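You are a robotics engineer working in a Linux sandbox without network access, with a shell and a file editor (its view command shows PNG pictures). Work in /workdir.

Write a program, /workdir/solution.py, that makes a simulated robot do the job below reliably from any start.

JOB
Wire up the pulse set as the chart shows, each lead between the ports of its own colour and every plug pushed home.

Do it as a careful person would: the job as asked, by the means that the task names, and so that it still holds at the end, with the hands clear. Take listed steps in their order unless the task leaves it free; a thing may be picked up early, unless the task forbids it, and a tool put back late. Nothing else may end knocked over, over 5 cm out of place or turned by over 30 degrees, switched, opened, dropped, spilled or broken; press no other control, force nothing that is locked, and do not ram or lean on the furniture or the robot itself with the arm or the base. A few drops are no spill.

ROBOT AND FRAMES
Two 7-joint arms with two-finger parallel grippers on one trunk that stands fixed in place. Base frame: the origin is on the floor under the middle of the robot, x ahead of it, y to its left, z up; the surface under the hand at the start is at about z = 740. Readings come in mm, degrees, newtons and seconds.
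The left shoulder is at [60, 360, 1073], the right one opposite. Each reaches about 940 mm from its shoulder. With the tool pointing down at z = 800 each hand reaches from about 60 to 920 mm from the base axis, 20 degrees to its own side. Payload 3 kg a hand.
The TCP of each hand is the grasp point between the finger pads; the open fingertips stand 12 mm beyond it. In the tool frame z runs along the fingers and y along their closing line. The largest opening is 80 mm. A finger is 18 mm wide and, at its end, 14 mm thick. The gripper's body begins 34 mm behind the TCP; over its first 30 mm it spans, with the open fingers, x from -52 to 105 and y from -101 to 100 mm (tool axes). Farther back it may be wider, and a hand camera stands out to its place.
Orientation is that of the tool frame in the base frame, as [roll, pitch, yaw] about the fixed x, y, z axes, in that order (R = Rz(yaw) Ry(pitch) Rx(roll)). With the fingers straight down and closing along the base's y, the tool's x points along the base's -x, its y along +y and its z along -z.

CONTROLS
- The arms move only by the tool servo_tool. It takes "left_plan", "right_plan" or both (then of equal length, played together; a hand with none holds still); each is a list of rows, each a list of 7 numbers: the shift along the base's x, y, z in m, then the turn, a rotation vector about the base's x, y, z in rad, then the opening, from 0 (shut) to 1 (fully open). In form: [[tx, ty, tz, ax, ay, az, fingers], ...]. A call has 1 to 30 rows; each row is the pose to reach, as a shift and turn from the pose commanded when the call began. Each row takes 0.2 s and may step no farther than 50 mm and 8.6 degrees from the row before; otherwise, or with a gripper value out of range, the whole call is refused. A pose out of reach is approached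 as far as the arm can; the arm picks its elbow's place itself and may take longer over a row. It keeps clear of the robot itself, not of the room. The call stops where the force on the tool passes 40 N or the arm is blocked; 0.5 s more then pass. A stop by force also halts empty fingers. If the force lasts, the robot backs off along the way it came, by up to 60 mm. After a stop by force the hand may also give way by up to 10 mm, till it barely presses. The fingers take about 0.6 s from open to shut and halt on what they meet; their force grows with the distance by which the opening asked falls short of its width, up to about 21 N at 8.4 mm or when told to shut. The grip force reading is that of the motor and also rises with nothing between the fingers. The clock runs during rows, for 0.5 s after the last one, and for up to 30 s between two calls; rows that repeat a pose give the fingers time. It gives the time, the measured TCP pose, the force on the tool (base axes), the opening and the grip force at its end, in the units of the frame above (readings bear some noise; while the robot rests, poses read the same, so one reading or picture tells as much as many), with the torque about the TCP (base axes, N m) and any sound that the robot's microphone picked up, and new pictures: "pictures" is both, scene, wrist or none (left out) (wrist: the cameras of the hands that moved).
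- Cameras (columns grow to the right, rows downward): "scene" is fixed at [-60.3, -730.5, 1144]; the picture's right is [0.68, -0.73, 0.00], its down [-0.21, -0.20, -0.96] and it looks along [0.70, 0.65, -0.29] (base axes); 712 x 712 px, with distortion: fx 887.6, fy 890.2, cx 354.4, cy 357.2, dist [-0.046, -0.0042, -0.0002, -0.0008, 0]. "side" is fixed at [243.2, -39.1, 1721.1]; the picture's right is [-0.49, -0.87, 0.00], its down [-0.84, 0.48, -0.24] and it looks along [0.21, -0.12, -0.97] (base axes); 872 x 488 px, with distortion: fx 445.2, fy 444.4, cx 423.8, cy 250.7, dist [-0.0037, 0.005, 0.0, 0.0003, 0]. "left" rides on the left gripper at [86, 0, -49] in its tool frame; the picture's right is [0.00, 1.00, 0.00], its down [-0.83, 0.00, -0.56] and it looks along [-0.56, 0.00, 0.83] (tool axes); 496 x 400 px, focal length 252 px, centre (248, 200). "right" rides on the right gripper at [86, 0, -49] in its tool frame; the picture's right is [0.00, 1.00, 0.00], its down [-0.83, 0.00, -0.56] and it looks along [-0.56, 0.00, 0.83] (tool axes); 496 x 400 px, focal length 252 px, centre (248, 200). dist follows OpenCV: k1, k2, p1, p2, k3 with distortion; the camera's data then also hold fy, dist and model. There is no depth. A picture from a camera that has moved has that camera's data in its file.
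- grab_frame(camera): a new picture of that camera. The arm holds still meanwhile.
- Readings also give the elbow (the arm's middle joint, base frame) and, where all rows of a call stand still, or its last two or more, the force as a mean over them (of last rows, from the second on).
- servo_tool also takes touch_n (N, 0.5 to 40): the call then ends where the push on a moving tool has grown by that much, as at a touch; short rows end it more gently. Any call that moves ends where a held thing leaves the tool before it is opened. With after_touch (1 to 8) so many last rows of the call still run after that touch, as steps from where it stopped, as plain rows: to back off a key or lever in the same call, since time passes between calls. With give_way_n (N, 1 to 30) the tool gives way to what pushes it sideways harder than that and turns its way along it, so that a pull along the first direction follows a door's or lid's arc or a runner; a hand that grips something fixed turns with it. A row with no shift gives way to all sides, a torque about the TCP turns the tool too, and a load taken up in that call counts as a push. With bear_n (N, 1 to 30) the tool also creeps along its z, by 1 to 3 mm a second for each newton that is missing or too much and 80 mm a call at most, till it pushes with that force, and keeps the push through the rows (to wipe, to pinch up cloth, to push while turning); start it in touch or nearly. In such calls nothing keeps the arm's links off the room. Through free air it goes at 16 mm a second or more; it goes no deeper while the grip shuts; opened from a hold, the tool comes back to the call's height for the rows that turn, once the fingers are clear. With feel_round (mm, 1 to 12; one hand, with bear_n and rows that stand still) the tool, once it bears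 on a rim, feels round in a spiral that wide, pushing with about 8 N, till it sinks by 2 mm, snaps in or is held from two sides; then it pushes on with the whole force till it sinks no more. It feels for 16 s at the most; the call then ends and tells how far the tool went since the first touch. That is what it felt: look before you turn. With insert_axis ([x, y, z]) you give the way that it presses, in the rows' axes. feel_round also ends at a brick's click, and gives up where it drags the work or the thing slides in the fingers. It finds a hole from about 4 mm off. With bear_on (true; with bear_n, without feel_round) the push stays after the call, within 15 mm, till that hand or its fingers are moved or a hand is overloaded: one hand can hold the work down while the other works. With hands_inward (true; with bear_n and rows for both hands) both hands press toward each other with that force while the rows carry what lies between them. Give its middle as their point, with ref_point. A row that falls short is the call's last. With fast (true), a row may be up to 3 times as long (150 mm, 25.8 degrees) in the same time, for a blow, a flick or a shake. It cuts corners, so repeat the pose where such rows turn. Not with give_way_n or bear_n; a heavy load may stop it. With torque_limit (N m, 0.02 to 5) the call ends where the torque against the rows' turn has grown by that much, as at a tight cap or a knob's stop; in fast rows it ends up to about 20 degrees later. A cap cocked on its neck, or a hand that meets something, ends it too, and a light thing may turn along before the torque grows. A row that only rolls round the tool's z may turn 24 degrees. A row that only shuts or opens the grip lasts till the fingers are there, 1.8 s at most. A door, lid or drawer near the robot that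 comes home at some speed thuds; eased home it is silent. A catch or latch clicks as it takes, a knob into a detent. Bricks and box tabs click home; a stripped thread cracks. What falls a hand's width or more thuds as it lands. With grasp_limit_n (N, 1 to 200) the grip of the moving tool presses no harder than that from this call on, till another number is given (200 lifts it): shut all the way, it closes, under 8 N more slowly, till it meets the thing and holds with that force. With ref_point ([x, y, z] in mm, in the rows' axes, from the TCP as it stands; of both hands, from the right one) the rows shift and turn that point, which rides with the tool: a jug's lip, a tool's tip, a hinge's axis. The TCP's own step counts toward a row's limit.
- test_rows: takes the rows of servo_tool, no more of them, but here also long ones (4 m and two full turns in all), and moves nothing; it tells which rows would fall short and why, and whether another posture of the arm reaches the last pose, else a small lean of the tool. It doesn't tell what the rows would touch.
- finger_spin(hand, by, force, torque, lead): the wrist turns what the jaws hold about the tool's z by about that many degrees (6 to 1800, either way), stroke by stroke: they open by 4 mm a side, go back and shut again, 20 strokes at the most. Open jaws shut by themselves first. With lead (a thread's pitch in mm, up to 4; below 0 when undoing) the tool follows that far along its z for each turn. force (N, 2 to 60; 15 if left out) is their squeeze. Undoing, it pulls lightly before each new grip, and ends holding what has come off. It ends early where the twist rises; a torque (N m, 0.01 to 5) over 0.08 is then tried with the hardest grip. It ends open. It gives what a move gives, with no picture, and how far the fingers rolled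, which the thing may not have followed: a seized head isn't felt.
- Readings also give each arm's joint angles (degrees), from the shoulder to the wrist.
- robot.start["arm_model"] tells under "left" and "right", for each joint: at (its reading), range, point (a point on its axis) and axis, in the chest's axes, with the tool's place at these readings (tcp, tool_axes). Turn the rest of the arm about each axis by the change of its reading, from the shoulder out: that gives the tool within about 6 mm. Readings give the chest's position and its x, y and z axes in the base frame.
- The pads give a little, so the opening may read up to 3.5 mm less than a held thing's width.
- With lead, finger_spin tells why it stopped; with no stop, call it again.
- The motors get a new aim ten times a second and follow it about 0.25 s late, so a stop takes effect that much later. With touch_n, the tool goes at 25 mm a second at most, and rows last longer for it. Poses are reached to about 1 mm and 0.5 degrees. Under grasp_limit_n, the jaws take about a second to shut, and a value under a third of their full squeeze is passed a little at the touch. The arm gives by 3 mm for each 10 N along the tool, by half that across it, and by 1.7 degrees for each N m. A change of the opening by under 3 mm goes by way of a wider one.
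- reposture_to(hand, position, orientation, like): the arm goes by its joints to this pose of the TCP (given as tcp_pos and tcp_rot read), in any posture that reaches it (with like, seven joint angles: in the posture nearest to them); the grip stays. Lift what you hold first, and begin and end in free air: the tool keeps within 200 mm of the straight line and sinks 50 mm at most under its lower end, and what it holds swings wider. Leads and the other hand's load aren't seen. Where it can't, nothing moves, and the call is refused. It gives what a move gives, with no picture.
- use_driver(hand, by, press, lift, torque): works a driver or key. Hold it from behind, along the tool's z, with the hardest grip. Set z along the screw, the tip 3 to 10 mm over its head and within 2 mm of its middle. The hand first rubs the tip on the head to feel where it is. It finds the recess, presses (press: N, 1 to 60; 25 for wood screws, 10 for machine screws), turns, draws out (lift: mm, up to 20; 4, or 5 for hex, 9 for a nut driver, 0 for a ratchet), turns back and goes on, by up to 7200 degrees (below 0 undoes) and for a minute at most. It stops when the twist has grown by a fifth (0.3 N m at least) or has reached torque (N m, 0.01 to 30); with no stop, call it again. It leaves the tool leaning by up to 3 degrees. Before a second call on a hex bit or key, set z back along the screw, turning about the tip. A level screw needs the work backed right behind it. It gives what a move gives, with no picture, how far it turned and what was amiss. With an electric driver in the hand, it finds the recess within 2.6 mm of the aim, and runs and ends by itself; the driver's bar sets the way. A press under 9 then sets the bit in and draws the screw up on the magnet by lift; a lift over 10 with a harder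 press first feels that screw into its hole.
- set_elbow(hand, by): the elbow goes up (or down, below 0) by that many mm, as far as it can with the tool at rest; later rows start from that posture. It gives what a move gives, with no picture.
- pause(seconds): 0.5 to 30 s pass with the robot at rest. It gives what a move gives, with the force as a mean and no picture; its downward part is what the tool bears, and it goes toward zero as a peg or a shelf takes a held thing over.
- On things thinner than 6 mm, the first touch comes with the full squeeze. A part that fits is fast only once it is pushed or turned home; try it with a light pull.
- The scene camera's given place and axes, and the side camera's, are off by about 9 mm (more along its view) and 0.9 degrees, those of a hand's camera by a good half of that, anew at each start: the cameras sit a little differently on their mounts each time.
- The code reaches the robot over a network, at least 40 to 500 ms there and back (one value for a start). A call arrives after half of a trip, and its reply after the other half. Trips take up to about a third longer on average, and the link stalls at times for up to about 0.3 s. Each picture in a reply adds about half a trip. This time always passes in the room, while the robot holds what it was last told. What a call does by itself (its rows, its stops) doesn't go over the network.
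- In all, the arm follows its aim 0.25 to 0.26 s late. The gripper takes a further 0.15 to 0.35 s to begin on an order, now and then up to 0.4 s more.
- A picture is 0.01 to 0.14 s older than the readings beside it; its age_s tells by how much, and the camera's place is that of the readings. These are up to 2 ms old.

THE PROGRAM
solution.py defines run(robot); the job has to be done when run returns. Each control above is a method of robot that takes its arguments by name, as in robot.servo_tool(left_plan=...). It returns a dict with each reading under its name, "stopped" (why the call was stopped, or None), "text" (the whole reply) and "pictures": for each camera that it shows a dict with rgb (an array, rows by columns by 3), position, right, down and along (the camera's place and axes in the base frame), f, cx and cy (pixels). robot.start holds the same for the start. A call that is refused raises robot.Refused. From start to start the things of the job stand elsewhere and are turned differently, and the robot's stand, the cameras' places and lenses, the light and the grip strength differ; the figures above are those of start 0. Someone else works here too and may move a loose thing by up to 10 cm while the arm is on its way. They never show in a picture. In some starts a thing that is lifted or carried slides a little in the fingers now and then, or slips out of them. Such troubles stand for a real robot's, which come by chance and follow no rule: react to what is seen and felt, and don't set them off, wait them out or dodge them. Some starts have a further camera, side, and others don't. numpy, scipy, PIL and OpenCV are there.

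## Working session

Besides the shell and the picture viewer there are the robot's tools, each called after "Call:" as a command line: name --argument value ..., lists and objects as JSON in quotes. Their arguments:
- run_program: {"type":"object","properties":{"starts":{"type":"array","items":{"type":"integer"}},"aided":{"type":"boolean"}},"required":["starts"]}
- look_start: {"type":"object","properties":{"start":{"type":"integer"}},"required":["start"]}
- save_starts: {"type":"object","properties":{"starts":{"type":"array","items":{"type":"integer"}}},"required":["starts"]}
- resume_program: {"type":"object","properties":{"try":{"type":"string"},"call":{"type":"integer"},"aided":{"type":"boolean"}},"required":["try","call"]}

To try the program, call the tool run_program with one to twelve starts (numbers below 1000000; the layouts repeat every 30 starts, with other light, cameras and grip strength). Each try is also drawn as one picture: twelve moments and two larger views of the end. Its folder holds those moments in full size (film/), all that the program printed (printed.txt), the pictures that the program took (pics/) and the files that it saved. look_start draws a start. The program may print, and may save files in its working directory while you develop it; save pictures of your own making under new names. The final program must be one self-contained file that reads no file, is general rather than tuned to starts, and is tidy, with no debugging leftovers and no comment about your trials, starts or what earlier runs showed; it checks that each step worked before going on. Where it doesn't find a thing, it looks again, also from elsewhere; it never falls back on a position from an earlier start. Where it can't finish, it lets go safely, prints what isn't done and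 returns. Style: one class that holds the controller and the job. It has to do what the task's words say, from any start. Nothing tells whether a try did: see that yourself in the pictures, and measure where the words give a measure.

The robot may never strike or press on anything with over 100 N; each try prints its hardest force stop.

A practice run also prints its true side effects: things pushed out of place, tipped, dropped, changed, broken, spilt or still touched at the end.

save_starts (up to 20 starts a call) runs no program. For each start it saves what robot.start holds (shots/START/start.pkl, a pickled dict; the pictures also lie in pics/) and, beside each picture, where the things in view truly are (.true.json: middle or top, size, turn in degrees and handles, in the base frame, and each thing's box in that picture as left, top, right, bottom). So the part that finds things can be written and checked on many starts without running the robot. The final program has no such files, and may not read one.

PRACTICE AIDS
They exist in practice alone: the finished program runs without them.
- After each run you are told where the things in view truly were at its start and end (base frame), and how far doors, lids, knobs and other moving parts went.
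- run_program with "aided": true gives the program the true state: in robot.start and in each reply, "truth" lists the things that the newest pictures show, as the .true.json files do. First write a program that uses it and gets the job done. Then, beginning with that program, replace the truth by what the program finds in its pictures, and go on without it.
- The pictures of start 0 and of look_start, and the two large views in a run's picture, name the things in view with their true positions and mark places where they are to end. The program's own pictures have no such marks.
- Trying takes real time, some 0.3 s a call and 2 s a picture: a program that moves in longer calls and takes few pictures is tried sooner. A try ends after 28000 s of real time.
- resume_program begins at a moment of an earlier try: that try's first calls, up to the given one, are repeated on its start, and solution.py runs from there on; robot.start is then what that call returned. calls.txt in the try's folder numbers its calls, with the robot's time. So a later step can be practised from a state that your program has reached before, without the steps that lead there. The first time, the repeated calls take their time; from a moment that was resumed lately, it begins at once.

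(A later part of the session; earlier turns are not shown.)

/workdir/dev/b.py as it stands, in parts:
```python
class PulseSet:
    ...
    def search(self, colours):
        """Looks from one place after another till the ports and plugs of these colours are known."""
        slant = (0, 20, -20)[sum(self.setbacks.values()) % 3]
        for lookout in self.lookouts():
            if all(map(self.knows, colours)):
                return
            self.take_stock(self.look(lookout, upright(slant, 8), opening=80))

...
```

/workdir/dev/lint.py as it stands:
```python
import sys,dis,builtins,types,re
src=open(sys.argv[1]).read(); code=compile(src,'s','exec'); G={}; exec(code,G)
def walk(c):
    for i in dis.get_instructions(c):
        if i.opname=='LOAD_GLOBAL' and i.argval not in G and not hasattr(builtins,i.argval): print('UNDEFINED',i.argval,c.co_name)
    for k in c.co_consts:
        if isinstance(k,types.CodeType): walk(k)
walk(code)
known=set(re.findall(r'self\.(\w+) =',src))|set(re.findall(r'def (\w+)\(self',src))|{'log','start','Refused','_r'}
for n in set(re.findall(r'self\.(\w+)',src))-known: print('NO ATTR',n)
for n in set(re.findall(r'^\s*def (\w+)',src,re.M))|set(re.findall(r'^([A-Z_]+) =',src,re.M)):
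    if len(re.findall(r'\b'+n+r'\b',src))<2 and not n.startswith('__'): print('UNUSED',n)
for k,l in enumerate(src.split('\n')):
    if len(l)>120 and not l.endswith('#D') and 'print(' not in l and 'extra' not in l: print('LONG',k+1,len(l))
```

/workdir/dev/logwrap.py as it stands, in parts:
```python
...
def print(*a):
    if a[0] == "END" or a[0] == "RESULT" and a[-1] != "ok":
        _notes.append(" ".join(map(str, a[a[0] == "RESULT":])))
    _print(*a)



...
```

```bash
cd /workdir; cut -c1-220 runs/049_start6008/printed.txt | head -120
```

```text
   #1 use>park>move 3.5 l [418.3, 479.6, 960.5] [-180.0, 0.0, -180.0] F [0.3, -0.2, 0.0] o 80.2 
   #2 wire_up>park>move 6.2 r [419.3, -478.6, 960.0] [180.0, 0.0, 180.0] F [0.3, 0.0, -0.6] o 80.2 
   #3 calibrate>look>move 9.9 r [450.5, -102.1, 889.6] [-180.0, -8.0, 180.0] F [0.41, 0.26, -0.54] o 80.2 {'pictures': 'wrist'}
   #4 calibrate>look>move 24.1 r [531.4, -81.9, 860.2] [-179.9, 0.1, -177.1] F [0.25, 0.37, -0.22] o 80.2 {'pictures': 'wrist'}
   #5 calibrate>look>move 27.9 r [588.8, -65.9, 820.2] [180.0, 0.1, 147.7] F [0.76, 0.28, -0.33] o 80.2 {'pictures': 'wrist'}
   #6 calibrate>look>move 31.9 r [586.9, -79.8, 819.0] [180.0, -0.3, -177.4] F [-0.2, -0.08, 0.4] o 80.2 {'pictures': 'wrist'}
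   #7 calibrate>look>move 35.9 r [590.8, -93.5, 820.5] [179.9, 0.1, -142.1] F [0.21, 0.03, 0.12] o 80.2 {'pictures': 'wrist'}
MOUNT right [-7.32 -4.41 -1.18  0.28  0.08  0.49] 0.27 15
   #8 search>look>move 40.0 r [571.9, -101.4, 891.5] [179.9, -8.0, 180.0] F [-0.04, -0.13, -0.23] o 80.2 {'pictures': 'wrist'}
STOCK {'bla': [(620, -232, 163, 0.39)], 'ora': [(558, -33, -27, 0.68)], 'gre': [(519, -94, 14, 0.65), (540, -184, 16, 0.63)]} 6
   #9 search>look>move 50.0 r [579.8, -288.3, 888.6] [179.9, -8.0, -179.9] F [-0.09, -0.03, 0.04] o 80.2 {'pictures': 'wrist'}
STOCK {'ora': [(558, -33, -27, 0.68), (666, -244, -175, 0.33)], 'gre': [(541, -184, 14, 0.66), (519, -94, 14, 0.65)]} 6
   #10 search>look>move 59.4 r [485.3, -100.7, 890.1] [-179.9, -8.0, 179.9] F [0.03, 0.64, 0.1] o 80.2 {'pictures': 'wrist'}
STOCK {'bla': [(519, 95, -7, 0.7)], 'blu': [(462, -4, -1, 0.72)], 'ora': [(443, -254, -28, 0.73), (558, -33, -26, 0.68), (666, -244, -175, 0.33)], 'gre': [(541, -184, 16, 0.63), (518, -94, 14, 0.62)]} 6
   #11 use>park>move 69.3 r [421.9, -479.7, 960.6] [-180.0, 0.1, 179.8] F [0.4, 0.7, 0.0] o 80.2 
   #12 calibrate>look>move 73.2 l [580.7, 100.1, 889.2] [-179.9, -7.9, -179.8] F [-0.13, -0.2, -0.1] o 80.2 {'pictures': 'wrist'}
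   #13 calibrate>look>move 90.5 l [542.0, 52.7, 861.3] [179.9, -0.2, -178.3] F [0.04, 0.07, -0.13] o 80.2 {'pictures': 'wrist'}
   #14 calibrate>look>move 94.4 l [598.7, 70.9, 818.8] [-179.8, 0.0, 147.3] F [-0.3, -0.23, -0.23] o 80.2 {'pictures': 'wrist'}
   #15 calibrate>look>move 98.3 l [597.0, 55.3, 820.3] [179.7, 0.0, -177.9] F [0.16, 0.11, -0.16] o 80.2 {'pictures': 'wrist'}
   #16 calibrate>look>move 101.8 l [600.5, 40.9, 819.1] [-179.8, 0.2, -142.8] F [0.06, 0.15, 0.05] o 80.2 {'pictures': 'wrist'}
MOUNT left [-3.35 -2.37 18.86 -0.46  0.28 -0.09] 0.13 11
   #17 search>look>move 106.3 l [587.4, 99.5, 889.9] [-179.9, -8.2, 179.7] F [0.03, -0.11, 0.47] o 80.2 {'pictures': 'wrist'}
STOCK {'bla': [(520, 95, -7, 0.67), (531, 187, -7, 0.63)], 'blu': [(462, -4, -1, 0.72)], 'ora': [(559, -34, -27, 0.76), (443, -254, -28, 0.73), (666, -244, -175, 0.33)], 'gre': [(541, -184, 16, 0.63), (518, -94, 14, 0.62
   #18 search>look>move 116.0 l [580.2, 290.2, 889.8] [179.8, -7.9, -179.8] F [0.05, -0.01, -0.17] o 80.2 {'pictures': 'wrist'}
STOCK {'bla': [(532, 187, -7, 0.8), (520, 95, -7, 0.67)], 'blu': [(462, -4, -1, 0.72), (683, 218, 169, 0.34)], 'ora': [(559, -34, -27, 0.76), (443, -254, -28, 0.73), (666, -244, -175, 0.33)], 'gre': [(541, -184, 16, 0.63
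   #19 search>look>move 123.5 l [484.8, 101.1, 888.9] [-179.9, -8.1, 179.8] F [-0.14, -0.71, 0.31] o 80.2 {'pictures': 'wrist'}
STOCK {'bla': [(531, 187, -7, 0.82), (519, 95, -6, 0.72)], 'blu': [(477, 244, -4, 0.79), (462, -5, -1, 0.79), (683, 218, 169, 0.34)], 'ora': [(558, -33, -28, 0.76), (443, -254, -28, 0.73), (666, -244, -175, 0.33)], 'gre'
CONNECT ('black', 'controller') left [519.  95. 746.] -6 [614.  54. 766.] 2
   #20 sight_plug>look>move 129.6 l [519.7, 138.7, 820.0] [179.9, 0.1, 174.3] F [-0.03, 0.26, -0.14] o 24.4 {'pictures': 'wrist'}
   #21 connect>pick>move 132.1 l [519.8, 93.4, 821.6] [-179.9, 6.0, 172.9] F [0.1, 0.1, -0.4] o 24.4 
   #22 pick>look>move 134.6 l [522.3, 98.4, 789.7] [-179.9, 6.0, 172.9] F [0.39, 0.07, -0.48] o 24.4 {'pictures': 'wrist', 'touch_n': 4}
PLUG [519.9  94.7 746.5] -6.6 0.70 0.71 0.63 dz -0.1 pitch -0.7
   #23 take_hold>pinch>move 137.8 l [523.4, 93.9, 762.2] [-179.9, 6.0, 173.4] F [-0.2, -0.4, 0.5] o 24.4 {'touch_n': 4}
   #24 take_hold>pinch>move 139.5 l [522.4, 93.3, 757.3] [-179.9, 6.0, 173.4] F [0.2, -0.2, 1.6] o 24.4 {'touch_n': 4}
   #25 take_hold>pinch>move 141.0 l [522.6, 93.7, 757.2] [179.8, 6.0, 173.4] F [0.09, -0.07, 0.03] o 12.0 
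   #26 take_hold>look>move 142.5 l [522.6, 93.7, 757.2] [179.8, 6.0, 173.4] F [-0.02, 0.15, 0.14] o 12.0 {'pictures': 'wrist'}
HELD [ 3.92  0.   10.35] [ 4.21 -0.42 10.32] 0.35
   #27 pick>rise>move 144.6 l [521.5, 94.0, 820.6] [179.8, 6.0, 173.4] F [0.3, 0.2, -0.3] o 12.0 
   #28 sight_port>look>move 146.3 l [577.0, 91.7, 819.6] [180.0, -0.3, -177.6] F [0.18, 0.2, -0.23] o 12.0 {'pictures': 'wrist'}
   #29 plug_in>line_up>move 149.4 l [561.3, 52.4, 819.9] [179.8, 6.2, -177.4] F [0.4, -1.1, 0.3] o 12.0 
   #30 line_up>look>move 152.4 l [562.0, 52.1, 777.0] [-179.7, 6.0, -177.4] F [0.06, 0.23, -0.34] o 12.0 {'pictures': 'wrist', 'touch_n': 4}
RING [12.  1.  0.] (array([-0.31,  0.26,  0.  ]), 2.5, 0.31)
black lead, controller end: the port is not clear in front of the plug
RESULT ('black', 'controller') the port is not clear in front of the plug
   #31 put_down>rise>move 154.1 l [561.9, 52.0, 820.7] [-179.7, 6.0, -177.4] F [0.1, 0.4, 0.0] o 12.0 
   #32 back_out>put_down>move 155.4 l [536.9, 49.7, 818.0] [179.8, 6.1, -177.9] F [-0.5, -0.6, 1.1] o 12.0 
   #33 back_out>put_down>move 158.6 l [538.0, 51.8, 765.5] [179.8, 6.1, -177.9] F [-0.8, -0.9, -0.1] o 12.0 {'touch_n': 3}
   #34 back_out>put_down>move 161.1 l [537.6, 51.0, 760.2] [179.8, 6.1, -177.9] F [-0.7, -0.2, -0.2] o 12.0 {'touch_n': 2}
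   #35 put_down>let_go>move 162.5 l [538.7, 50.7, 760.0] [179.8, 6.1, -177.9] F [-0.08, 0.13, 0.01] o 24.2 
   #36 let_go>rise>move 164.2 l [537.4, 50.2, 818.9] [179.9, 6.1, -177.9] F [-0.7, -0.3, -0.2] o 24.2 
   #37 let_go>ease>move 167.1 l [522.9, 94.7, 819.9] [179.8, 6.1, -177.9] F [-0.5, 0.0, -0.4] o 79.4 {'touch_n': 2}
   #38 look_over>look>move 168.8 l [533.4, 141.0, 889.8] [-179.9, -7.9, -179.8] F [-0.13, 0.47, 0.58] o 79.4 {'pictures': 'wrist'}
STOCK {'bla': [(535, 185, 21, 0.78), (537, 50, -1, 0.72)], 'blu': [(463, -5, -2, 0.76), (477, 244, -4, 0.75), (683, 218, 169, 0.34)], 'ora': [(559, -34, -28, 0.79), (443, -254, -28, 0.73), (666, -244, -175, 0.33)], 'gre'
CONNECT ('black', 'box') left [535. 185. 746.] 21 [615. 141. 766.] 3
   #39 sight_plug>look>move 176.8 l [512.4, 226.0, 819.4] [-179.8, -0.2, -159.2] F [-0.01, -0.14, -0.4] o 24.9 {'pictures': 'wrist'}
   #40 connect>pick>move 179.4 l [537.9, 184.7, 820.2] [-180.0, 6.1, -158.8] F [0.0, -0.4, 0.4] o 24.9 
   #41 pick>look>move 181.9 l [538.6, 185.5, 788.6] [-180.0, 6.1, -158.8] F [0.3, -0.5, 0.38] o 24.9 {'pictures': 'wrist', 'touch_n': 4}
PLUG [535.8 184.8 746.5] 21.2 0.69 0.69 0.65 dz -0.6 pitch -0.6
   #42 take_hold>pinch>move 185.0 l [539.4, 186.2, 763.3] [-180.0, 6.1, -158.8] F [0.2, 0.1, 0.0] o 24.9 {'touch_n': 4}
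   #43 take_hold>pinch>move 186.9 l [539.0, 186.1, 757.8] [-180.0, 6.1, -158.8] F [0.3, 0.0, -0.6] o 24.9 {'touch_n': 4}
   #44 take_hold>pinch>move 188.4 l [539.0, 186.0, 757.7] [179.7, 5.8, -158.8] F [-0.02, -0.18, 0.13] o 12.1 
   #45 take_hold>look>move 189.7 l [539.0, 186.0, 757.7] [179.6, 5.8, -158.8] F [0.32, -0.02, 0.15] o 12.1 {'pictures': 'wrist'}
HELD [ 4.53 -0.   10.8 ] [ 3.78 -0.64 10.88] 0.33
   #46 pick>rise>move 191.8 l [538.6, 186.2, 820.3] [179.6, 5.7, -158.8] F [0.3, -0.1, -1.1] o 12.1 
   #47 sight_port>look>move 193.6 l [578.6, 179.4, 820.0] [-179.9, 0.4, -176.7] F [0.18, 0.03, -0.57] o 12.1 {'pictures': 'wrist'}
   #48 plug_in>line_up>move 196.7 l [561.2, 137.2, 819.4] [-179.8, 5.7, -177.2] F [0.4, 0.3, 0.0] o 12.1 
   #49 line_up>look>move 199.6 l [560.3, 138.2, 776.4] [179.8, 5.9, -176.8] F [0.16, 0.21, -0.39] o 12.1 {'pictures': 'wrist', 'touch_n': 4}
RING [2.2 0.1 0. ] (array([-0.66, -0.04,  0.  ]), 3.0, 0.38)
black lead, box end: the port is not clear in front of the plug
RESULT ('black', 'box') the port is not clear in front of the plug
   #50 put_down>rise>move 201.3 l [559.3, 136.6, 821.6] [179.8, 6.0, -176.8] F [-1.0, 0.1, -0.4] o 12.1 
   #51 back_out>put_down>move 202.7 l [539.0, 137.8, 819.7] [179.9, 6.2, -177.3] F [0.2, 0.9, 0.5] o 12.1 
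   #52 back_out>put_down>move 206.0 l [537.3, 139.7, 764.1] [179.9, 6.2, -177.3] F [-0.6, -0.2, -0.9] o 12.1 {'touch_n': 3}
   #53 back_out>put_down>move 208.3 l [537.1, 136.2, 758.9] [179.9, 6.2, -177.3] F [0.4, -0.3, 1.0] o 12.1 {'touch_n': 2}
        ! ["stopped in row 7 (left hand): the force on the tool changed by as much as was asked; the commanded pose now lies on the row's line, as far along as the tool got"]
   #54 put_down>rise>move 210.3 l [536.1, 136.5, 820.1] [179.9, 6.2, -177.3] F [0.3, -1.2, -0.6] o 12.1 
   #55 back_out>put_down>move 211.6 l [513.4, 158.0, 821.8] [179.9, 5.9, -177.3] F [0.2, -1.0, 0.2] o 12.1 
   #56 back_out>put_down>move 214.9 l [510.7, 158.8, 762.9] [179.9, 5.9, -177.3] F [1.0, 0.5, 0.3] o 12.1 {'touch_n': 3}
   #57 back_out>put_down>move 216.9 l [511.5, 157.5, 758.9] [179.9, 5.9, -177.3] F [0.7, -0.3, -0.5] o 12.1 {'touch_n': 2}
        ! ["stopped in row 6 (left hand): the force on the tool changed by as much as was asked; the commanded pose now lies on the row's line, as far along as the tool got"]
   #58 put_down>rise>move 218.8 l [512.4, 157.3, 819.7] [179.9, 5.9, -177.3] F [-0.5, -0.1, -0.7] o 12.1 
   #59 back_out>put_down>move 220.4 l [513.3, 116.1, 819.5] [179.9, 5.9, -177.3] F [0.9, 0.6, 0.7] o 12.1 
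   #60 back_out>put_down>move 223.5 l [513.0, 111.6, 764.6] [179.9, 5.9, -177.3] F [-0.3, 0.7, 0.1] o 12.1 {'touch_n': 3}
   #61 back_out>put_down>move 225.8 l [514.1, 113.7, 759.4] [179.9, 5.9, -177.3] F [-0.3, 0.3, -0.2] o 12.1 {'touch_n': 2}
   #62 put_down>let_go>move 227.4 l [514.7, 114.4, 759.2] [179.9, 5.9, -176.9] F [0.18, -0.01, -0.05] o 24.2 
   #63 let_go>rise>move 229.3 l [515.4, 115.8, 818.8] [179.9, 5.9, -176.9] F [-0.3, -0.6, -0.2] o 24.2 
   #64 let_go>ease>move 233.2 l [537.4, 184.3, 821.6] [179.9, 5.9, -177.0] F [0.2, -0.8, 0.4] o 80.2 {'touch_n': 2}
   #65 look_over>look>move 235.1 l [543.0, 116.5, 890.0] [-180.0, -7.9, 179.7] F [-0.08, -0.35, 0.14] o 80.2 {'pictures': 'wrist'}
STOCK {'bla': [(539, 48, 1, 0.69), (512, 115, -6, 0.6)], 'blu': [(463, -5, -2, 0.77), (478, 244, -3, 0.72), (683, 218, 169, 0.34)], 'ora': [(559, -34, -28, 0.79), (443, -254, -28, 0.73), (666, -244, -175, 0.33)], 'gre': 
CONNECT ('blue', 'box') left [478. 244. 746.] -3 [602. 260. 766.] 5
   #66 sight_plug>look>move 243.8 l [479.6, 292.2, 819.8] [-179.8, 0.2, 176.7] F [0.26, 0.27, -0.38] o 23.7 {'pictures': 'wrist'}
   #67 connect>pick>move 245.7 l [477.4, 241.3, 820.2] [-180.0, 5.5, 177.2] F [0.9, 0.0, -0.3] o 23.7 
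   #68 pick>look>move 248.2 l [479.5, 244.4, 789.6] [-180.0, 5.5, 177.2] F [-0.03, -0.04, 0.06] o 23.7 {'pictures': 'wrist', 'touch_n': 4}
PLUG [477.1 244.  746.5] -3.5 0.74 0.76 0.73 dz -0.6 pitch 0.7
   #69 take_hold>pinch>move 251.3 l [480.2, 243.8, 762.2] [179.8, 6.4, 176.3] F [-0.4, -0.3, -0.2] o 23.7 {'touch_n': 4}
   #70 take_hold>pinch>move 253.0 l [479.9, 243.8, 756.7] [-179.9, 5.8, 176.4] F [0.3, 0.2, 0.1] o 23.7 {'touch_n': 4}
   #71 take_hold>pinch>move 254.7 l [480.0, 243.8, 756.8] [-179.9, 5.8, 176.4] F [-0.15, -0.02, 0.08] o 12.0 
   #72 take_hold>look>move 256.0 l [479.9, 243.8, 756.8] [-179.9, 5.8, 176.4] F [-0.14, 0.07, -0.21] o 12.0 {'pictures': 'wrist'}
HELD [3.83 0.   9.96] [ 3.97 -0.42  9.95] 0.61
   #73 pick>rise>move 258.1 l [478.4, 244.0, 818.5] [-179.9, 5.8, 176.4] F [-0.2, -0.3, -0.6] o 12.0 
   #74 sight_port>look>move 260.3 l [571.3, 216.4, 820.7] [179.9, 0.2, -175.3] F [0.11, -0.07, -0.13] o 12.0 {'pictures': 'wrist'}
   #75 plug_in>line_up>move 263.4 l [544.0, 256.2, 821.1] [179.9, 5.8, -175.4] F [0.2, 0.6, 0.8] o 12.0 
   #76 line_up>look>move 266.4 l [543.8, 255.3, 776.2] [-179.9, 6.1, -175.0] F [0.09, 0.02, -0.07] o 12.0 {'pictures': 'wrist', 'touch_n': 4}
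RING [4.4 0.9 0. ] (array([0.3 , 0.36, 0.  ]), 4.7, 0.33)
blue lead, box end: the port is not clear in front of the plug
RESULT ('blue', 'box') the port is not clear in front of the plug
   #77 put_down>rise>move 268.2 l [543.9, 256.9, 820.6] [-179.9, 6.1, -175.0] F [-0.3, -0.1, 0.1] o 12.0 
   #78 back_out>put_down>move 269.3 l [524.9, 254.0, 818.8] [-179.9, 6.0, -175.5] F [0.4, 0.7, -1.0] o 12.0 
   #79 back_out>put_down>move 272.4 l [524.3, 253.6, 764.0] [-179.9, 6.1, -175.5] F [0.0, 0.1, -0.7] o 12.0 {'touch_n': 3}
   #80 back_out>put_down>move 274.7 l [523.7, 252.3, 758.7] [-179.9, 6.0, -175.5] F [0.7, -0.1, -0.1] o 12.0 {'touch_n': 2}
   #81 put_down>let_go>move 276.0 l [523.8, 252.3, 758.7] [-179.9, 6.0, -175.5] F [0.09, 0.19, -0.11] o 24.0 
   #82 let_go>rise>move 277.9 l [524.8, 252.5, 817.7] [-179.9, 6.0, -175.5] F [-0.6, -0.2, -0.8] o 24.0 
   #83 let_go>ease>move 280.8 l [478.3, 244.2, 822.0] [-179.9, 6.1, -175.5] F [-1.0, 0.1, 0.6] o 80.0 {'touch_n': 2}
   #84 look_over>look>move 282.9 l [481.6, 117.1, 892.5] [179.7, -8.1, -179.7] F [-0.35, -0.2, 0.12] o 80.0 {'pictures': 'wrist'}
STOCK {'bla': [(512, 115, -7, 0.75), (537, 49, 1, 0.65)], 'blu': [(463, -5, -2, 0.81), (522, 252, 3, 0.81), (683, 218, 169, 0.34)], 'ora': [(558, -33, -28, 0.77), (443, -254, -28, 0.73), (666, -244, -175, 0.33)], 'gre': 
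   #85 use>park>move 291.8 l [420.7, 481.4, 958.1] [-179.9, -0.2, 179.8] F [-0.3, -0.5, 0.6] o 80.0 
CONNECT ('green', 'box') right [ 541. -184.  746.] 16 [ 615. -172.  766.] -8
   #86 sight_plug>look>move 295.5 r [524.5, -140.1, 818.9] [-180.0, -0.2, -164.3] F [0.3, 0.15, -0.04] o 23.8 {'pictures': 'wrist'}
   #87 connect>pick>move 297.6 r [541.7, -184.4, 821.1] [179.7, 6.1, -164.9] F [0.4, 0.1, -0.2] o 23.8 
   #88 pick>look>move 300.1 r [541.9, -184.2, 788.0] [180.0, 6.3, -164.9] F [0.0, 0.24, -0.26] o 23.8 {'pictures': 'wrist', 'touch_n': 4}
```

```bash
cd /workdir/dev; cat see.py; cat logwrap.py; cat mk.sh final.sh sub.py; ls ../runs/049_start6008 | head -20; ls ../runs/049_start6008/pics | head -60
```

```text
from an import *
ims=[];lab=[]
for arg in sys.argv[1:]:
    run,ks=arg.split(':'); L=load(run); M=mounts(run)
    for k in map(int,ks.split(',')):
        h=[h for h in HANDS if h in L[k][1]['pictures']][0]
        ims.append(draw(make_view(L[k][1],h,M[h]))[100:400,50:450]); lab.append('%s %d'%(run,k))
mont(ims,3,'m.png',1,1,lab)


import pickle as _pickle
import traceback as _tb


class _Logged:
    def __init__(self, robot):
        self._r, self.start, self.Refused, self.log = robot, robot.start, robot.Refused, [("start", robot.start)]

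    def __getattr__(self, name):
        def call(**kw):
            r = getattr(self._r, name)(**kw)
            tag = ">".join(f.name for f in _tb.extract_stack()[:-1] if f.name in vars(PulseSet))
            r["_kw"] = kw
            self.log.append((tag, r))
            for h in HANDS:
                if (h + "_plan" in kw or kw.get("hand") == h) and h + "_tcp_pos" in r:
                    opts = {k: v for k, v in kw.items() if not k.endswith("_plan") and v != "none"}
                    print("   #%d" % (len(self.log) - 1), ">".join(tag.split(">")[-3:]), r["time_s"], h[0], r[h + "_tcp_pos"], r[h + "_tcp_rot"], "F",
                          r.get(h + "_mean force", r[h + "_wrist_force"]), "o", r[h + "_opening"], opts or "")
            extra = [l[:200] for l in r["text"].split("\n") if not l.startswith(("time_s", "left_", "right_", "chest", "truth", "left joints", "right joints", "stops so far"))]
            if extra:
                print("        !", extra)
            return r
        return call


_plain_run = run
_notes = []
_print = print
np.set_printoptions(suppress=True, legacy="1.25")


def print(*a):
    if a[0] == "END" or a[0] == "RESULT" and a[-1] != "ok":
        _notes.append(" ".join(map(str, a[a[0] == "RESULT":])))
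    _print(*a)



def run(robot):
    logged = _Logged(robot)
    try:
        _plain_run(logged)
        if robot.start.get("truth"):
            logged.grab_frame(camera="scene")
    finally:
        for _, r in logged.log:
            for p in (r.get("pictures") or {}).values():
                if "rgb" in p:
                    p["png"] = cv2.imencode(".png", p.pop("rgb"))[1]
        _pickle.dump(logged.log, open("log.pkl", "wb"))
        print(" " * 3000 + "\n" + "; ".join(_notes)[-600:])
cd /workdir; cat dev/a.py dev/b.py dev/logwrap.py > solution.py; python3 -m py_compile solution.py
python3 dev/lint.py solution.py
cd /workdir; cat dev/a.py dev/b.py | grep -v '#D$' > solution.py; python3 -m py_compile solution.py; python3 dev/lint.py solution.py; wc solution.py
def sub(f,pairs):
    s=open(f).read()
    for a,b in pairs:
        assert s.count(a)==1,(a,s.count(a))
        s=s.replace(a,b)
    open(f,'w').write(s)
calls.txt
film
film.png
log.pkl
pics
printed.txt
solution.py
000_left.json
000_left.png
000_right.json
000_right.png
000_scene.json
000_scene.png
000_side.json
000_side.png
004_right.json
004_right.png
005_right.json
005_right.png
007_right.json
007_right.png
008_right.json
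008_right.png
010_right.json
010_right.png
011_right.json
011_right.png
013_right.json
013_right.png
015_right.json
015_right.png
019_left.json
019_left.png
020_left.json
020_left.png
022_left.json
022_left.png
023_left.json
023_left.png
025_left.json
025_left.png
026_left.json
026_left.png
028_left.json
028_left.png
030_left.json
030_left.png
032_left.json
032_left.png
035_left.json
035_left.png
040_left.json
040_left.png
042_left.json
042_left.png
045_left.json
045_left.png
055_left.json
055_left.png
056_left.json
056_left.png
059_left.json
059_left.png
064_left.json
064_left.png
066_left.json
066_left.png
```

```bash
cd /workdir/dev; OMP_NUM_THREADS=1 python3 see.py 049_start6008:26,28,30,49,74,76; grep -n "CROSSED\|RESULT" ../runs/049_start7025/printed.txt
```

```text
63:RESULT ('black', 'box') ok
107:RESULT ('black', 'controller') ok
154:RESULT ('green', 'box') the plug did not click
210:RESULT ('orange', 'box') ok
223:RESULT CROSSED
240:RESULT ('green', 'controller') something lay on the plug or beside it
290:RESULT ('blue', 'box') ok
334:RESULT ('blue', 'controller') ok
378:RESULT ('orange', 'controller') ok
424:RESULT ('green', 'box') ok
468:RESULT ('green', 'controller') ok
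479:('green', 'box') the plug did not click; CROSSED; ('green', 'controller') something lay on the plug or beside it; END 8 2
```

View /workdir/dev/m.png

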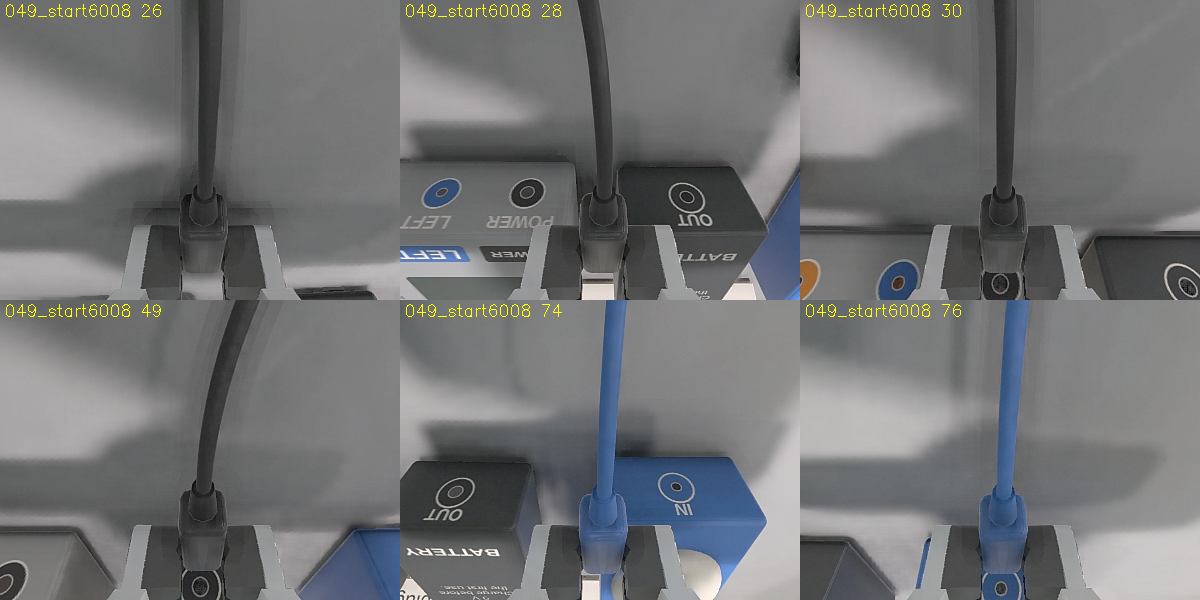

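```bash
cd /workdir; grep RING runs/049_start6008/printed.txt; python3 - <<'E'
import re,glob,numpy as np
R=[]
for f in sorted(glob.glob('runs/0[345]*/printed.txt')):
    if '6008' in f: continue
    for l in open(f):
        if l.startswith('RING'):
            m=re.search(r'array\(\[([^\]]*)\]\), ([-\d.]+), ([-\d.]+)',l)
            if m: R.append([*map(float,m.group(1).split(',')),float(m.group(3))]); 
            else: print(f,l)
            if m and R[-1][3]<0.6: print(f,l.strip())
R=np.array(R); print(len(R)); print(np.percentile(R,[0,1,5,50,95,99,100],axis=0).round(2))
E
sed -n 210,242p runs/049_start7025/printed.txt | cut -c1-200
```

```text
RING [12.  1.  0.] (array([-0.31,  0.26,  0.  ]), 2.5, 0.31)
RING [2.2 0.1 0. ] (array([-0.66, -0.04,  0.  ]), 3.0, 0.38)
RING [4.4 0.9 0. ] (array([0.3 , 0.36, 0.  ]), 4.7, 0.33)
RING [0.8 0.4 0. ] (array([0.25, 0.42, 0.  ]), -8.2, 1.0)
RING [0.7 0.5 0. ] (array([-0.09,  0.14,  0.  ]), 1.7, 0.94)
RING [1.5 0.4 0. ] (array([0.25, 0.34, 0.  ]), -5.6, 0.96)
RING [-0.8  0.4  0. ] (array([-0.93,  0.3 ,  0.  ]), 4.2, 1.0)
RING [1.5 0.6 0. ] (array([0.24, 0.38, 0.  ]), 3.0, 0.33)
RING [ 4.5 -0.2  0. ] (array([-0.35, -0.09,  0.  ]), 3.7, 0.48)
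RING [2.2 0.7 0. ] (array([1.55, 0.04, 0.  ]), 4.9, 0.33)
RING [2.2 0.6 0. ] (array([-0.47,  0.33,  0.  ]), 3.1, 0.31)
RING [6.7 1.1 0. ] (array([ 4.16, -0.34,  0.  ]), 4.9, 0.23)
RING [2.2 0.6 0. ] (array([0.62, 0.45, 0.  ]), 3.6, 0.44)
RING [5.2 0.8 0. ] (array([0.27, 0.17, 0.  ]), 3.3, 0.33)
RING [3.  0.2 0. ] (array([-0.37, -0.22,  0.  ]), 3.0, 0.35)
RING [1.5 0.6 0. ] (array([1.36, 0.28, 0.  ]), 4.8, 0.42)
RING [7.5 1.  0. ] (array([-1.37, -0.1 ,  0.  ]), 3.6, 0.35)
RING [10.4  1.7  0. ] (array([-1.06, -0.04,  0.  ]), 3.7, 0.33)
RING [3.7 0.7 0. ] (array([-0.19,  0.38,  0.  ]), 3.0, 0.23)
RING [8.9 1.7 0. ] None
RING [2.2 0.6 0. ] (array([-0.13,  0.29,  0.  ]), 3.5, 0.33)
RING [8.2 1.  0. ] (array([ 1.18, -0.09,  0.  ]), 3.2, 0.35)
RING [0.7 0.5 0. ] (array([-0.07,  0.13,  0.  ]), 3.1, 0.27)
RING [4.4 1.4 0. ] (array([-0.18,  0.63,  0.  ]), 4.6, 0.25)
RING [2.2 0.1 0. ] (array([-0.73,  0.11,  0.  ]), 3.6, 0.38)
RING [11.2  1.2  0. ] (array([16.31,  0.62,  0.  ]), 3.6, 0.19)
RING [2.2 0.1 0. ] (array([ 0.88, -0.22,  0.  ]), 2.7, 0.42)
RING [1.5 0.6 0. ] (array([-0.36,  0.26,  0.  ]), 4.9, 0.46)
RING [12.   0.8  0. ] (array([14.73,  0.23,  0.  ]), 3.7, 0.21)
RING [3.7 0.7 0. ] (array([-0.94,  0.33,  0.  ]), 3.0, 0.4)
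RING [0.7 0.  0. ] (array([-0.78,  0.13,  0.  ]), 3.0, 0.38)
RING [3.7 0.2 0. ] (array([0.12, 0.1 , 0.  ]), 3.6, 0.44)
RING [11.9  1.5  0. ] (array([11.5,  0.4,  0. ]), 4.7, 0.17)
RING [5.2 0.4 0. ] (array([ 0.12, -0.03,  0.  ]), 4.1, 0.4)
runs/030_start1/printed.txt RING [-9.8 -5.1  0. ] (array([-4.23, -4.18,  0.  ]), 8.8, 0.33)
runs/030_start3/printed.txt RING [ 2.2 -0.7  0. ] (array([ 0.17, -0.24,  0.  ]), -4.8, 0.52)
runs/030_start7/printed.txt RING [1.5 0.6 0. ] (array([1.61, 0.23, 0.  ]), 3.5, 0.54)
runs/030_start8/printed.txt RING [0.7 0.  0. ] (array([ 0.08, -0.09,  0.  ]), 2.7, 0.58)
runs/030_start8/printed.txt RING [7.5 8.  0. ] (array([9.48, 8.1 , 0.  ]), 0.4, 0.31)
runs/031_start253/printed.txt RING [ 0.7 -0.1  0. ] (array([ 1.07, -0.23,  0.  ]), -4.5, 0.58)
runs/031_start5021/printed.txt RING [1.5 0.1 0. ] (array([0.09, 0.01, 0.  ]), 2.8, 0.56)
runs/034_start3001/printed.txt RING [ 0.7 -0.   0. ] (array([-0.67, -0.14,  0.  ]), -1.6, 0.58)
runs/034_start3002/printed.txt RING [-0.  -0.5  0. ] (array([-0.27,  0.02,  0.  ]), -4.0, 0.58)
runs/034_start3003/printed.txt RING [-0.  -0.5  0. ] (array([-0.54, -0.03,  0.  ]), -5.2, 0.58)
runs/034_start3005/printed.txt RING [ 1.5 -0.   0. ] (array([0.17, 0.12, 0.  ]), -0.7, 0.54)
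runs/034_start3006/printed.txt RING [2.2 0.5 0. ] (array([0.87, 0.25, 0.  ]), 1.1, 0.58)
runs/049_start7088/printed.txt RING [2.9 1.1 0. ] (array([1.06, 0.44, 0.  ]), 2.8, 0.58)
runs/049_start7088/printed.txt RING [2.9 0.7 0. ] (array([1.62, 0.17, 0.  ]), 4.8, 0.56)
768
[[-4.23 -4.18  0.    0.31]
 [-1.83 -0.64  0.    0.58]
 [-1.09 -0.43  0.    0.67]
 [ 0.11 -0.01  0.    0.92]
 [ 1.32  0.44  0.    1.  ]
 [ 1.82  0.96  0.    1.  ]
 [ 9.48  8.1   0.    1.  ]]
RESULT ('orange', 'box') ok
   #134 look_over>look>move 376.7 r [561.6, -129.9, 889.1] [-179.9, -8.2, 179.8] F [0.01, 0.18, 0.05] o 80.1 {'pictures': 'wrist'}
STOCK {'blu': [(542, 47, 15, 0.74), (478, 288, 14, 0.74)], 'ora': [(546, -6, 2, 0.74)], 'gre': [(621, -26, 14, 0.74), (588, -144, 1, 0.67)]} 8
CONNECT ('green', 'controller') right [621. -26. 746.] 14 [667. -36. 766.] -8
   #135 sight_plug>look>move 381.8 r [606.8, 17.2, 821.1] [-180.0, 0.1, -165.8] F [0.22, 0.46, -0.34] o 23.6 {'pictures': 'wrist'}
   #136 connect>pick>move 383.6 r [619.7, -24.8, 819.8] [179.9, 5.9, -166.3] F [-0.3, -0.1, 0.7] o 23.6 
   #137 pick>look>move 386.1 r [624.0, -24.9, 789.0] [179.9, 5.9, -166.2] F [-0.08, -0.09, -0.05] o 23.6 {'pictures': 'wrist', 'touch_n': 4}
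PLUG [620.  -25.5 746.5] 13.9 0.64 0.68 0.72 dz -1.9 pitch 0.7
   #138 take_hold>pinch>move 389.1 r [622.6, -25.0, 763.1] [179.9, 5.9, -166.2] F [0.8, 0.8, -0.2] o 23.6 {'touch_n': 4}
   #139 take_hold>pinch>move 390.9 r [623.1, -24.3, 756.6] [179.9, 5.9, -166.2] F [-0.1, -0.7, 0.4] o 23.6 {'touch_n': 4}
   #140 take_hold>pinch>move 392.3 r [623.1, -24.4, 756.5] [179.9, 5.9, -166.2] F [0.07, 0.08, 0.09] o 12.2 
   #141 take_hold>look>move 393.6 r [623.1, -24.4, 756.6] [179.9, 5.9, -166.2] F [-0.16, 0.19, -0.02] o 12.2 {'pictures': 'wrist'}
HELD [ 4.33 -0.    9.71] [4.21 0.26 9.72] 0.54
RESULT CROSSED
   #142 pick>let_go>move 395.1 r [623.1, -24.4, 756.6] [179.9, 5.9, -166.2] F [0.15, -0.13, 0.03] o 24.2 
   #143 let_go>rise>move 397.0 r [622.9, -22.6, 820.4] [179.9, 5.9, -166.2] F [-0.5, -1.1, 0.6] o 24.2 
   #144 let_go>ease>move 398.6 r [623.4, -25.7, 819.6] [180.0, 5.9, -166.2] F [-0.3, 0.3, 0.6] o 80.1 {'touch_n': 2}
   #145 tow>look>move 400.0 r [590.3, -33.6, 839.5] [179.9, 5.9, -166.2] F [-0.48, -0.13, 0.42] o 80.1 {'pictures': 'wrist'}
   #146 pick>tow>move 401.2 r [595.1, -30.5, 820.0] [-179.8, 6.4, -165.9] F [0.4, -0.3, 0.0] o 20.7 
   #147 tow>pinch>move 406.2 r [593.7, -33.0, 760.9] [-179.9, 5.8, -165.8] F [0.7, -0.5, 0.6] o 20.7 {'touch_n': 4}
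   #148 tow>pinch>move 408.1 r [595.7, -31.8, 754.2] [-179.9, 5.9, -166.3] F [-0.3, 0.6, 0.6] o 20.7 {'touch_n': 4}
   #149 tow>pinch>move 409.5 r [595.6, -31.8, 754.1] [-179.9, 5.9, -166.4] F [0.11, 0.12, 0.09] o 12.1 
   #150 pick>tow>move 410.9 r [595.6, -31.8, 754.1] [-179.9, 5.9, -166.4] F [-0.14, -0.24, -0.13] o 12.1 
TOW [595. -32. 746.] 14 53.4 True 12.1
   #151 pick>tow>move 412.2 r [595.4, -31.7, 757.9] [-179.9, 5.8, -166.4] F [0.9, 0.8, -0.6] o 12.1 
   #152 tow>ease>move 415.1 r [545.4, -24.1, 757.7] [-179.9, 5.9, -166.3] F [-0.5, -0.2, 0.3] o 12.1 {'touch_n': 2}
   #153 tow>let_go>move 416.5 r [545.4, -24.1, 757.7] [-179.9, 5.9, -166.3] F [0.14, 0.0, 0.13] o 24.2 
   #154 let_go>rise>move 418.4 r [545.7, -24.6, 820.6] [-179.9, 5.9, -166.3] F [0.0, -0.4, -0.7] o 24.2 
   #155 let_go>ease>move 421.2 r [595.0, -32.0, 820.3] [-179.9, 5.8, -166.3] F [0.6, -0.7, -0.4] o 79.9 {'touch_n': 2}
green lead, controller end: something lay on the plug or beside it
RESULT ('green', 'controller') something lay on the plug or beside it
   #156 back_out>let_go>move 422.9 r [594.9, -31.9, 820.2] [-179.9, 5.9, -166.3] F [-0.1, 0.0, -0.16] o 24.1 
   #157 look_over>look>move 424.8 r [615.1, -85.4, 889.8] [179.7, -8.0, 180.0] F [0.0, -0.22, 0.25] o 79.9 {'pictures': 'wrist'}
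```

```bash
cd /workdir/dev; OMP_NUM_THREADS=1 python3 see.py 049_start7025:135,137,141,145,157 049_start6008:100; sed -n 108,156p ../runs/049_start7025/printed.txt | cut -c1-190
```

```text
   #70 park>rise>move 234.8 l [537.3, 123.1, 890.8] [-179.9, 3.8, 174.7] F [-0.6, -0.1, -0.6] o 80.1 
   #71 use>park>move 238.3 l [420.4, 481.4, 958.9] [180.0, 0.3, 179.8] F [-0.5, 0.4, 0.1] o 80.1 
CONNECT ('green', 'box') right [ 613. -115.  746.] -3 [ 670. -135.  766.] 6
   #72 sight_plug>look>move 242.6 r [610.1, -70.9, 819.2] [179.9, 0.0, 176.7] F [0.56, 0.77, 0.07] o 24.0 {'pictures': 'wrist'}
   #73 connect>pick>move 244.5 r [612.7, -113.7, 819.7] [180.0, 6.0, 177.3] F [0.2, 0.2, 0.8] o 24.0 
   #74 pick>look>move 247.0 r [617.1, -115.7, 790.1] [-179.9, 6.0, 177.3] F [-0.06, -0.21, -0.11] o 24.0 {'pictures': 'wrist', 'touch_n': 4}
PLUG [ 613.6 -115.2  746.5] -2.4 0.65 0.70 0.72 dz -2.1 pitch 0.7
   #75 take_hold>pinch>move 250.2 r [616.2, -115.7, 762.2] [-179.9, 6.0, 177.8] F [0.0, 0.1, -0.2] o 24.0 {'touch_n': 4}
   #76 take_hold>pinch>move 252.1 r [616.8, -114.9, 757.8] [-179.9, 5.9, 177.8] F [-0.3, 0.4, 0.4] o 24.0 {'touch_n': 4}
   #77 take_hold>pinch>move 253.5 r [616.9, -114.9, 757.8] [-179.9, 5.9, 177.3] F [-0.04, 0.06, -0.06] o 12.1 
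   #78 take_hold>look>move 254.8 r [616.9, -114.9, 757.8] [-179.9, 5.9, 177.3] F [-0.15, -0.04, -0.12] o 12.1 {'pictures': 'wrist'}
HELD [ 4.45 -0.   10.9 ] [ 3.5   0.02 11.  ] 0.58
   #79 pick>rise>move 256.7 r [615.7, -115.4, 819.4] [-179.9, 5.9, 177.3] F [0.5, 0.2, -0.5] o 12.1 
   #80 sight_port>look>move 258.2 r [630.5, -98.1, 819.9] [179.5, 0.0, -174.4] F [0.22, 0.15, 0.08] o 12.1 {'pictures': 'wrist'}
   #81 plug_in>line_up>move 261.2 r [612.5, -141.2, 820.2] [-179.7, 6.2, -174.3] F [-0.7, 0.9, 0.1] o 12.1 
   #82 line_up>look>move 264.0 r [612.8, -140.9, 778.4] [179.9, 5.7, -174.3] F [0.19, 0.11, 0.18] o 12.1 {'pictures': 'wrist', 'touch_n': 4}
RING [-0.6 -1.1  0. ] (array([-1.57, -0.88,  0.  ]), 5.7, 0.83)
   #83 plug_in>line_up>move 266.2 r [623.0, -140.3, 776.0] [180.0, 6.3, -174.3] F [-0.5, 0.0, -0.5] o 12.1 
GAP [-18.57   0.27  -1.17]
   #84 plug_in>line_up>move 267.9 r [629.4, -140.4, 777.8] [-179.7, 6.0, -174.2] F [-0.6, 0.4, 0.0] o 12.1 
GAP [-12.27  -0.5    0.49]
   #85 plug_in>line_up>move 269.5 r [634.3, -139.1, 777.6] [179.9, 5.7, -174.3] F [-0.5, 0.0, 0.3] o 12.1 
GAP [-7.32  0.36  0.15]
   #86 plug_in>line_up>move 270.7 r [637.6, -139.6, 777.2] [-180.0, 6.3, -174.3] F [0.6, 0.3, 0.9] o 12.1 
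GAP [-3.97 -0.49  0.03]
   #87 plug_in>line_up>move 271.8 r [639.4, -138.3, 777.2] [179.6, 6.0, -174.3] F [-0.2, -0.3, 0.5] o 12.1 
GAP [-2.11  0.72 -0.11]
   #88 plug_in>line_up>move 272.8 r [638.9, -139.1, 776.7] [-179.7, 5.9, -174.3] F [-0.1, -0.4, -0.3] o 12.1 
GAP [-2.71 -0.19 -0.65]
   #89 plug_in>line_up>move 273.9 r [638.8, -139.0, 777.8] [-179.7, 5.9, -174.2] F [0.0, 0.2, 0.0] o 12.1 
GAP [-2.8  -0.04  0.45]
   #90 plug_in>push_home>move 276.1 r [645.6, -138.7, 776.6] [179.9, 6.0, -174.2] F [0.0, 0.4, -0.3] o 12.1 
ENTER [ 4.02 -0.32 -0.71]
   #91 plug_in>push_home>move 278.7 r [648.8, -138.1, 776.6] [179.8, 3.1, -174.3] F [-4.78, -0.71, 4.02] o 12.1 {'bear_n': 4.0}
PUSH 4.0 [ 6.66 -0.06 -2.04] sunk 0.6 dipped 2.9 
   #92 plug_in>push_home>move 281.4 r [653.2, -137.5, 778.1] [179.4, 0.8, -174.4] F [-3.31, 0.33, 6.05] o 12.1 {'bear_n': 6.0}
PUSH 6.0 [10.57  0.15 -1.58] sunk -1.1 dipped 5.6 
   #93 plug_in>push_home>move 284.0 r [654.8, -137.3, 778.5] [179.5, 0.6, -174.5] F [-7.74, -1.55, 7.11] o 12.1 {'bear_n': 7.5}
PUSH 7.5 [12.13  0.12 -1.27] sunk -1.5 dipped 5.6 
   #94 plug_in>push_home>move 286.7 r [657.2, -137.0, 778.3] [179.5, 0.5, -174.4] F [-10.46, -1.7, 7.8] o 12.1 {'bear_n': 8.5}
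PUSH 8.5 [14.52  0.23 -1.51] sunk -1.3 dipped 5.6 
   #95 plug_in>push_home>move 289.3 r [660.3, -136.6, 778.2] [179.5, 0.6, -174.4] F [-11.43, -1.54, 9.26] o 12.1 {'bear_n': 9.5}
PUSH 9.5 [17.67  0.32 -1.57] sunk -1.2 dipped 5.6 
   #96 plug_in>push_home>move 292.0 r [666.7, -136.0, 777.9] [179.4, 0.9, -174.3] F [-6.32, -0.24, 9.85] o 12.1 {'bear_n': 10.5}
PUSH 10.5 [24.17  0.35 -1.73] sunk -0.8 dipped 5.6 
green lead, box end: the plug did not click
RESULT ('green', 'box') the plug did not click
   #97 connect>back_out>move 297.4 r [635.2, -139.6, 757.6] [179.5, 1.0, -174.4] F [2.7, 0.8, 6.4] o 12.1 {'bear_n': 6}
   #98 put_down>rise>move 299.3 r [633.3, -139.6, 815.6] [179.5, 0.4, -174.4] F [-0.4, 0.0, 0.7] o 12.1 Traceback (most recent call last):
  File "/workdir/dev/see.py", line 6, in <module>
    h=[h for h in HANDS if h in L[k][1]['pictures']][0]
      ~~~~~~~~~~~~~~~~~~~~~~~~~~~~~~~~~~~~~~~~~~~~~~^^^
IndexError: list index out of range
```

View /workdir/dev/m.png

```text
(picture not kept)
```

```bash
cd /workdir/dev; OMP_NUM_THREADS=1 python3 see.py 049_start7025:135,137,141,145,78,82; grep MOUNT ../runs/049_start7025/printed.txt; grep RING ../runs/049_start7025/printed.txt
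```

```text
MOUNT right [-6.74 -1.92 14.29 -0.53 -0.55  0.07] 0.12 10
MOUNT left [-8.69  2.87  2.86 -0.2  -0.35  0.01] 0.25 15
RING [0. 0. 0.] (array([ 0.39, -0.1 ,  0.  ]), -0.7, 1.0)
RING [ 0.7 -0.6  0. ] (array([ 0.5 , -0.48,  0.  ]), -5.6, 1.0)
RING [-0.6 -1.1  0. ] (array([-1.57, -0.88,  0.  ]), 5.7, 0.83)
RING [-2.9  0.8  0. ] (array([-3.68,  0.31,  0.  ]), -6.3, 0.98)
RING [0. 0. 0.] (array([-0.34, -0.15,  0.  ]), 9.0, 0.98)
RING [-0.1 -0.5  0. ] (array([-0.52,  0.02,  0.  ]), -7.1, 0.94)
RING [ 1.4 -0.7  0. ] (array([-0.01, -0.23,  0.  ]), -7.2, 0.94)
RING [-3.   0.2  0. ] (array([-3.72,  0.34,  0.  ]), 6.4, 0.9)
RING [-2.3 -0.3  0. ] (array([-2.46, -0.83,  0.  ]), -5.9, 0.88)
```

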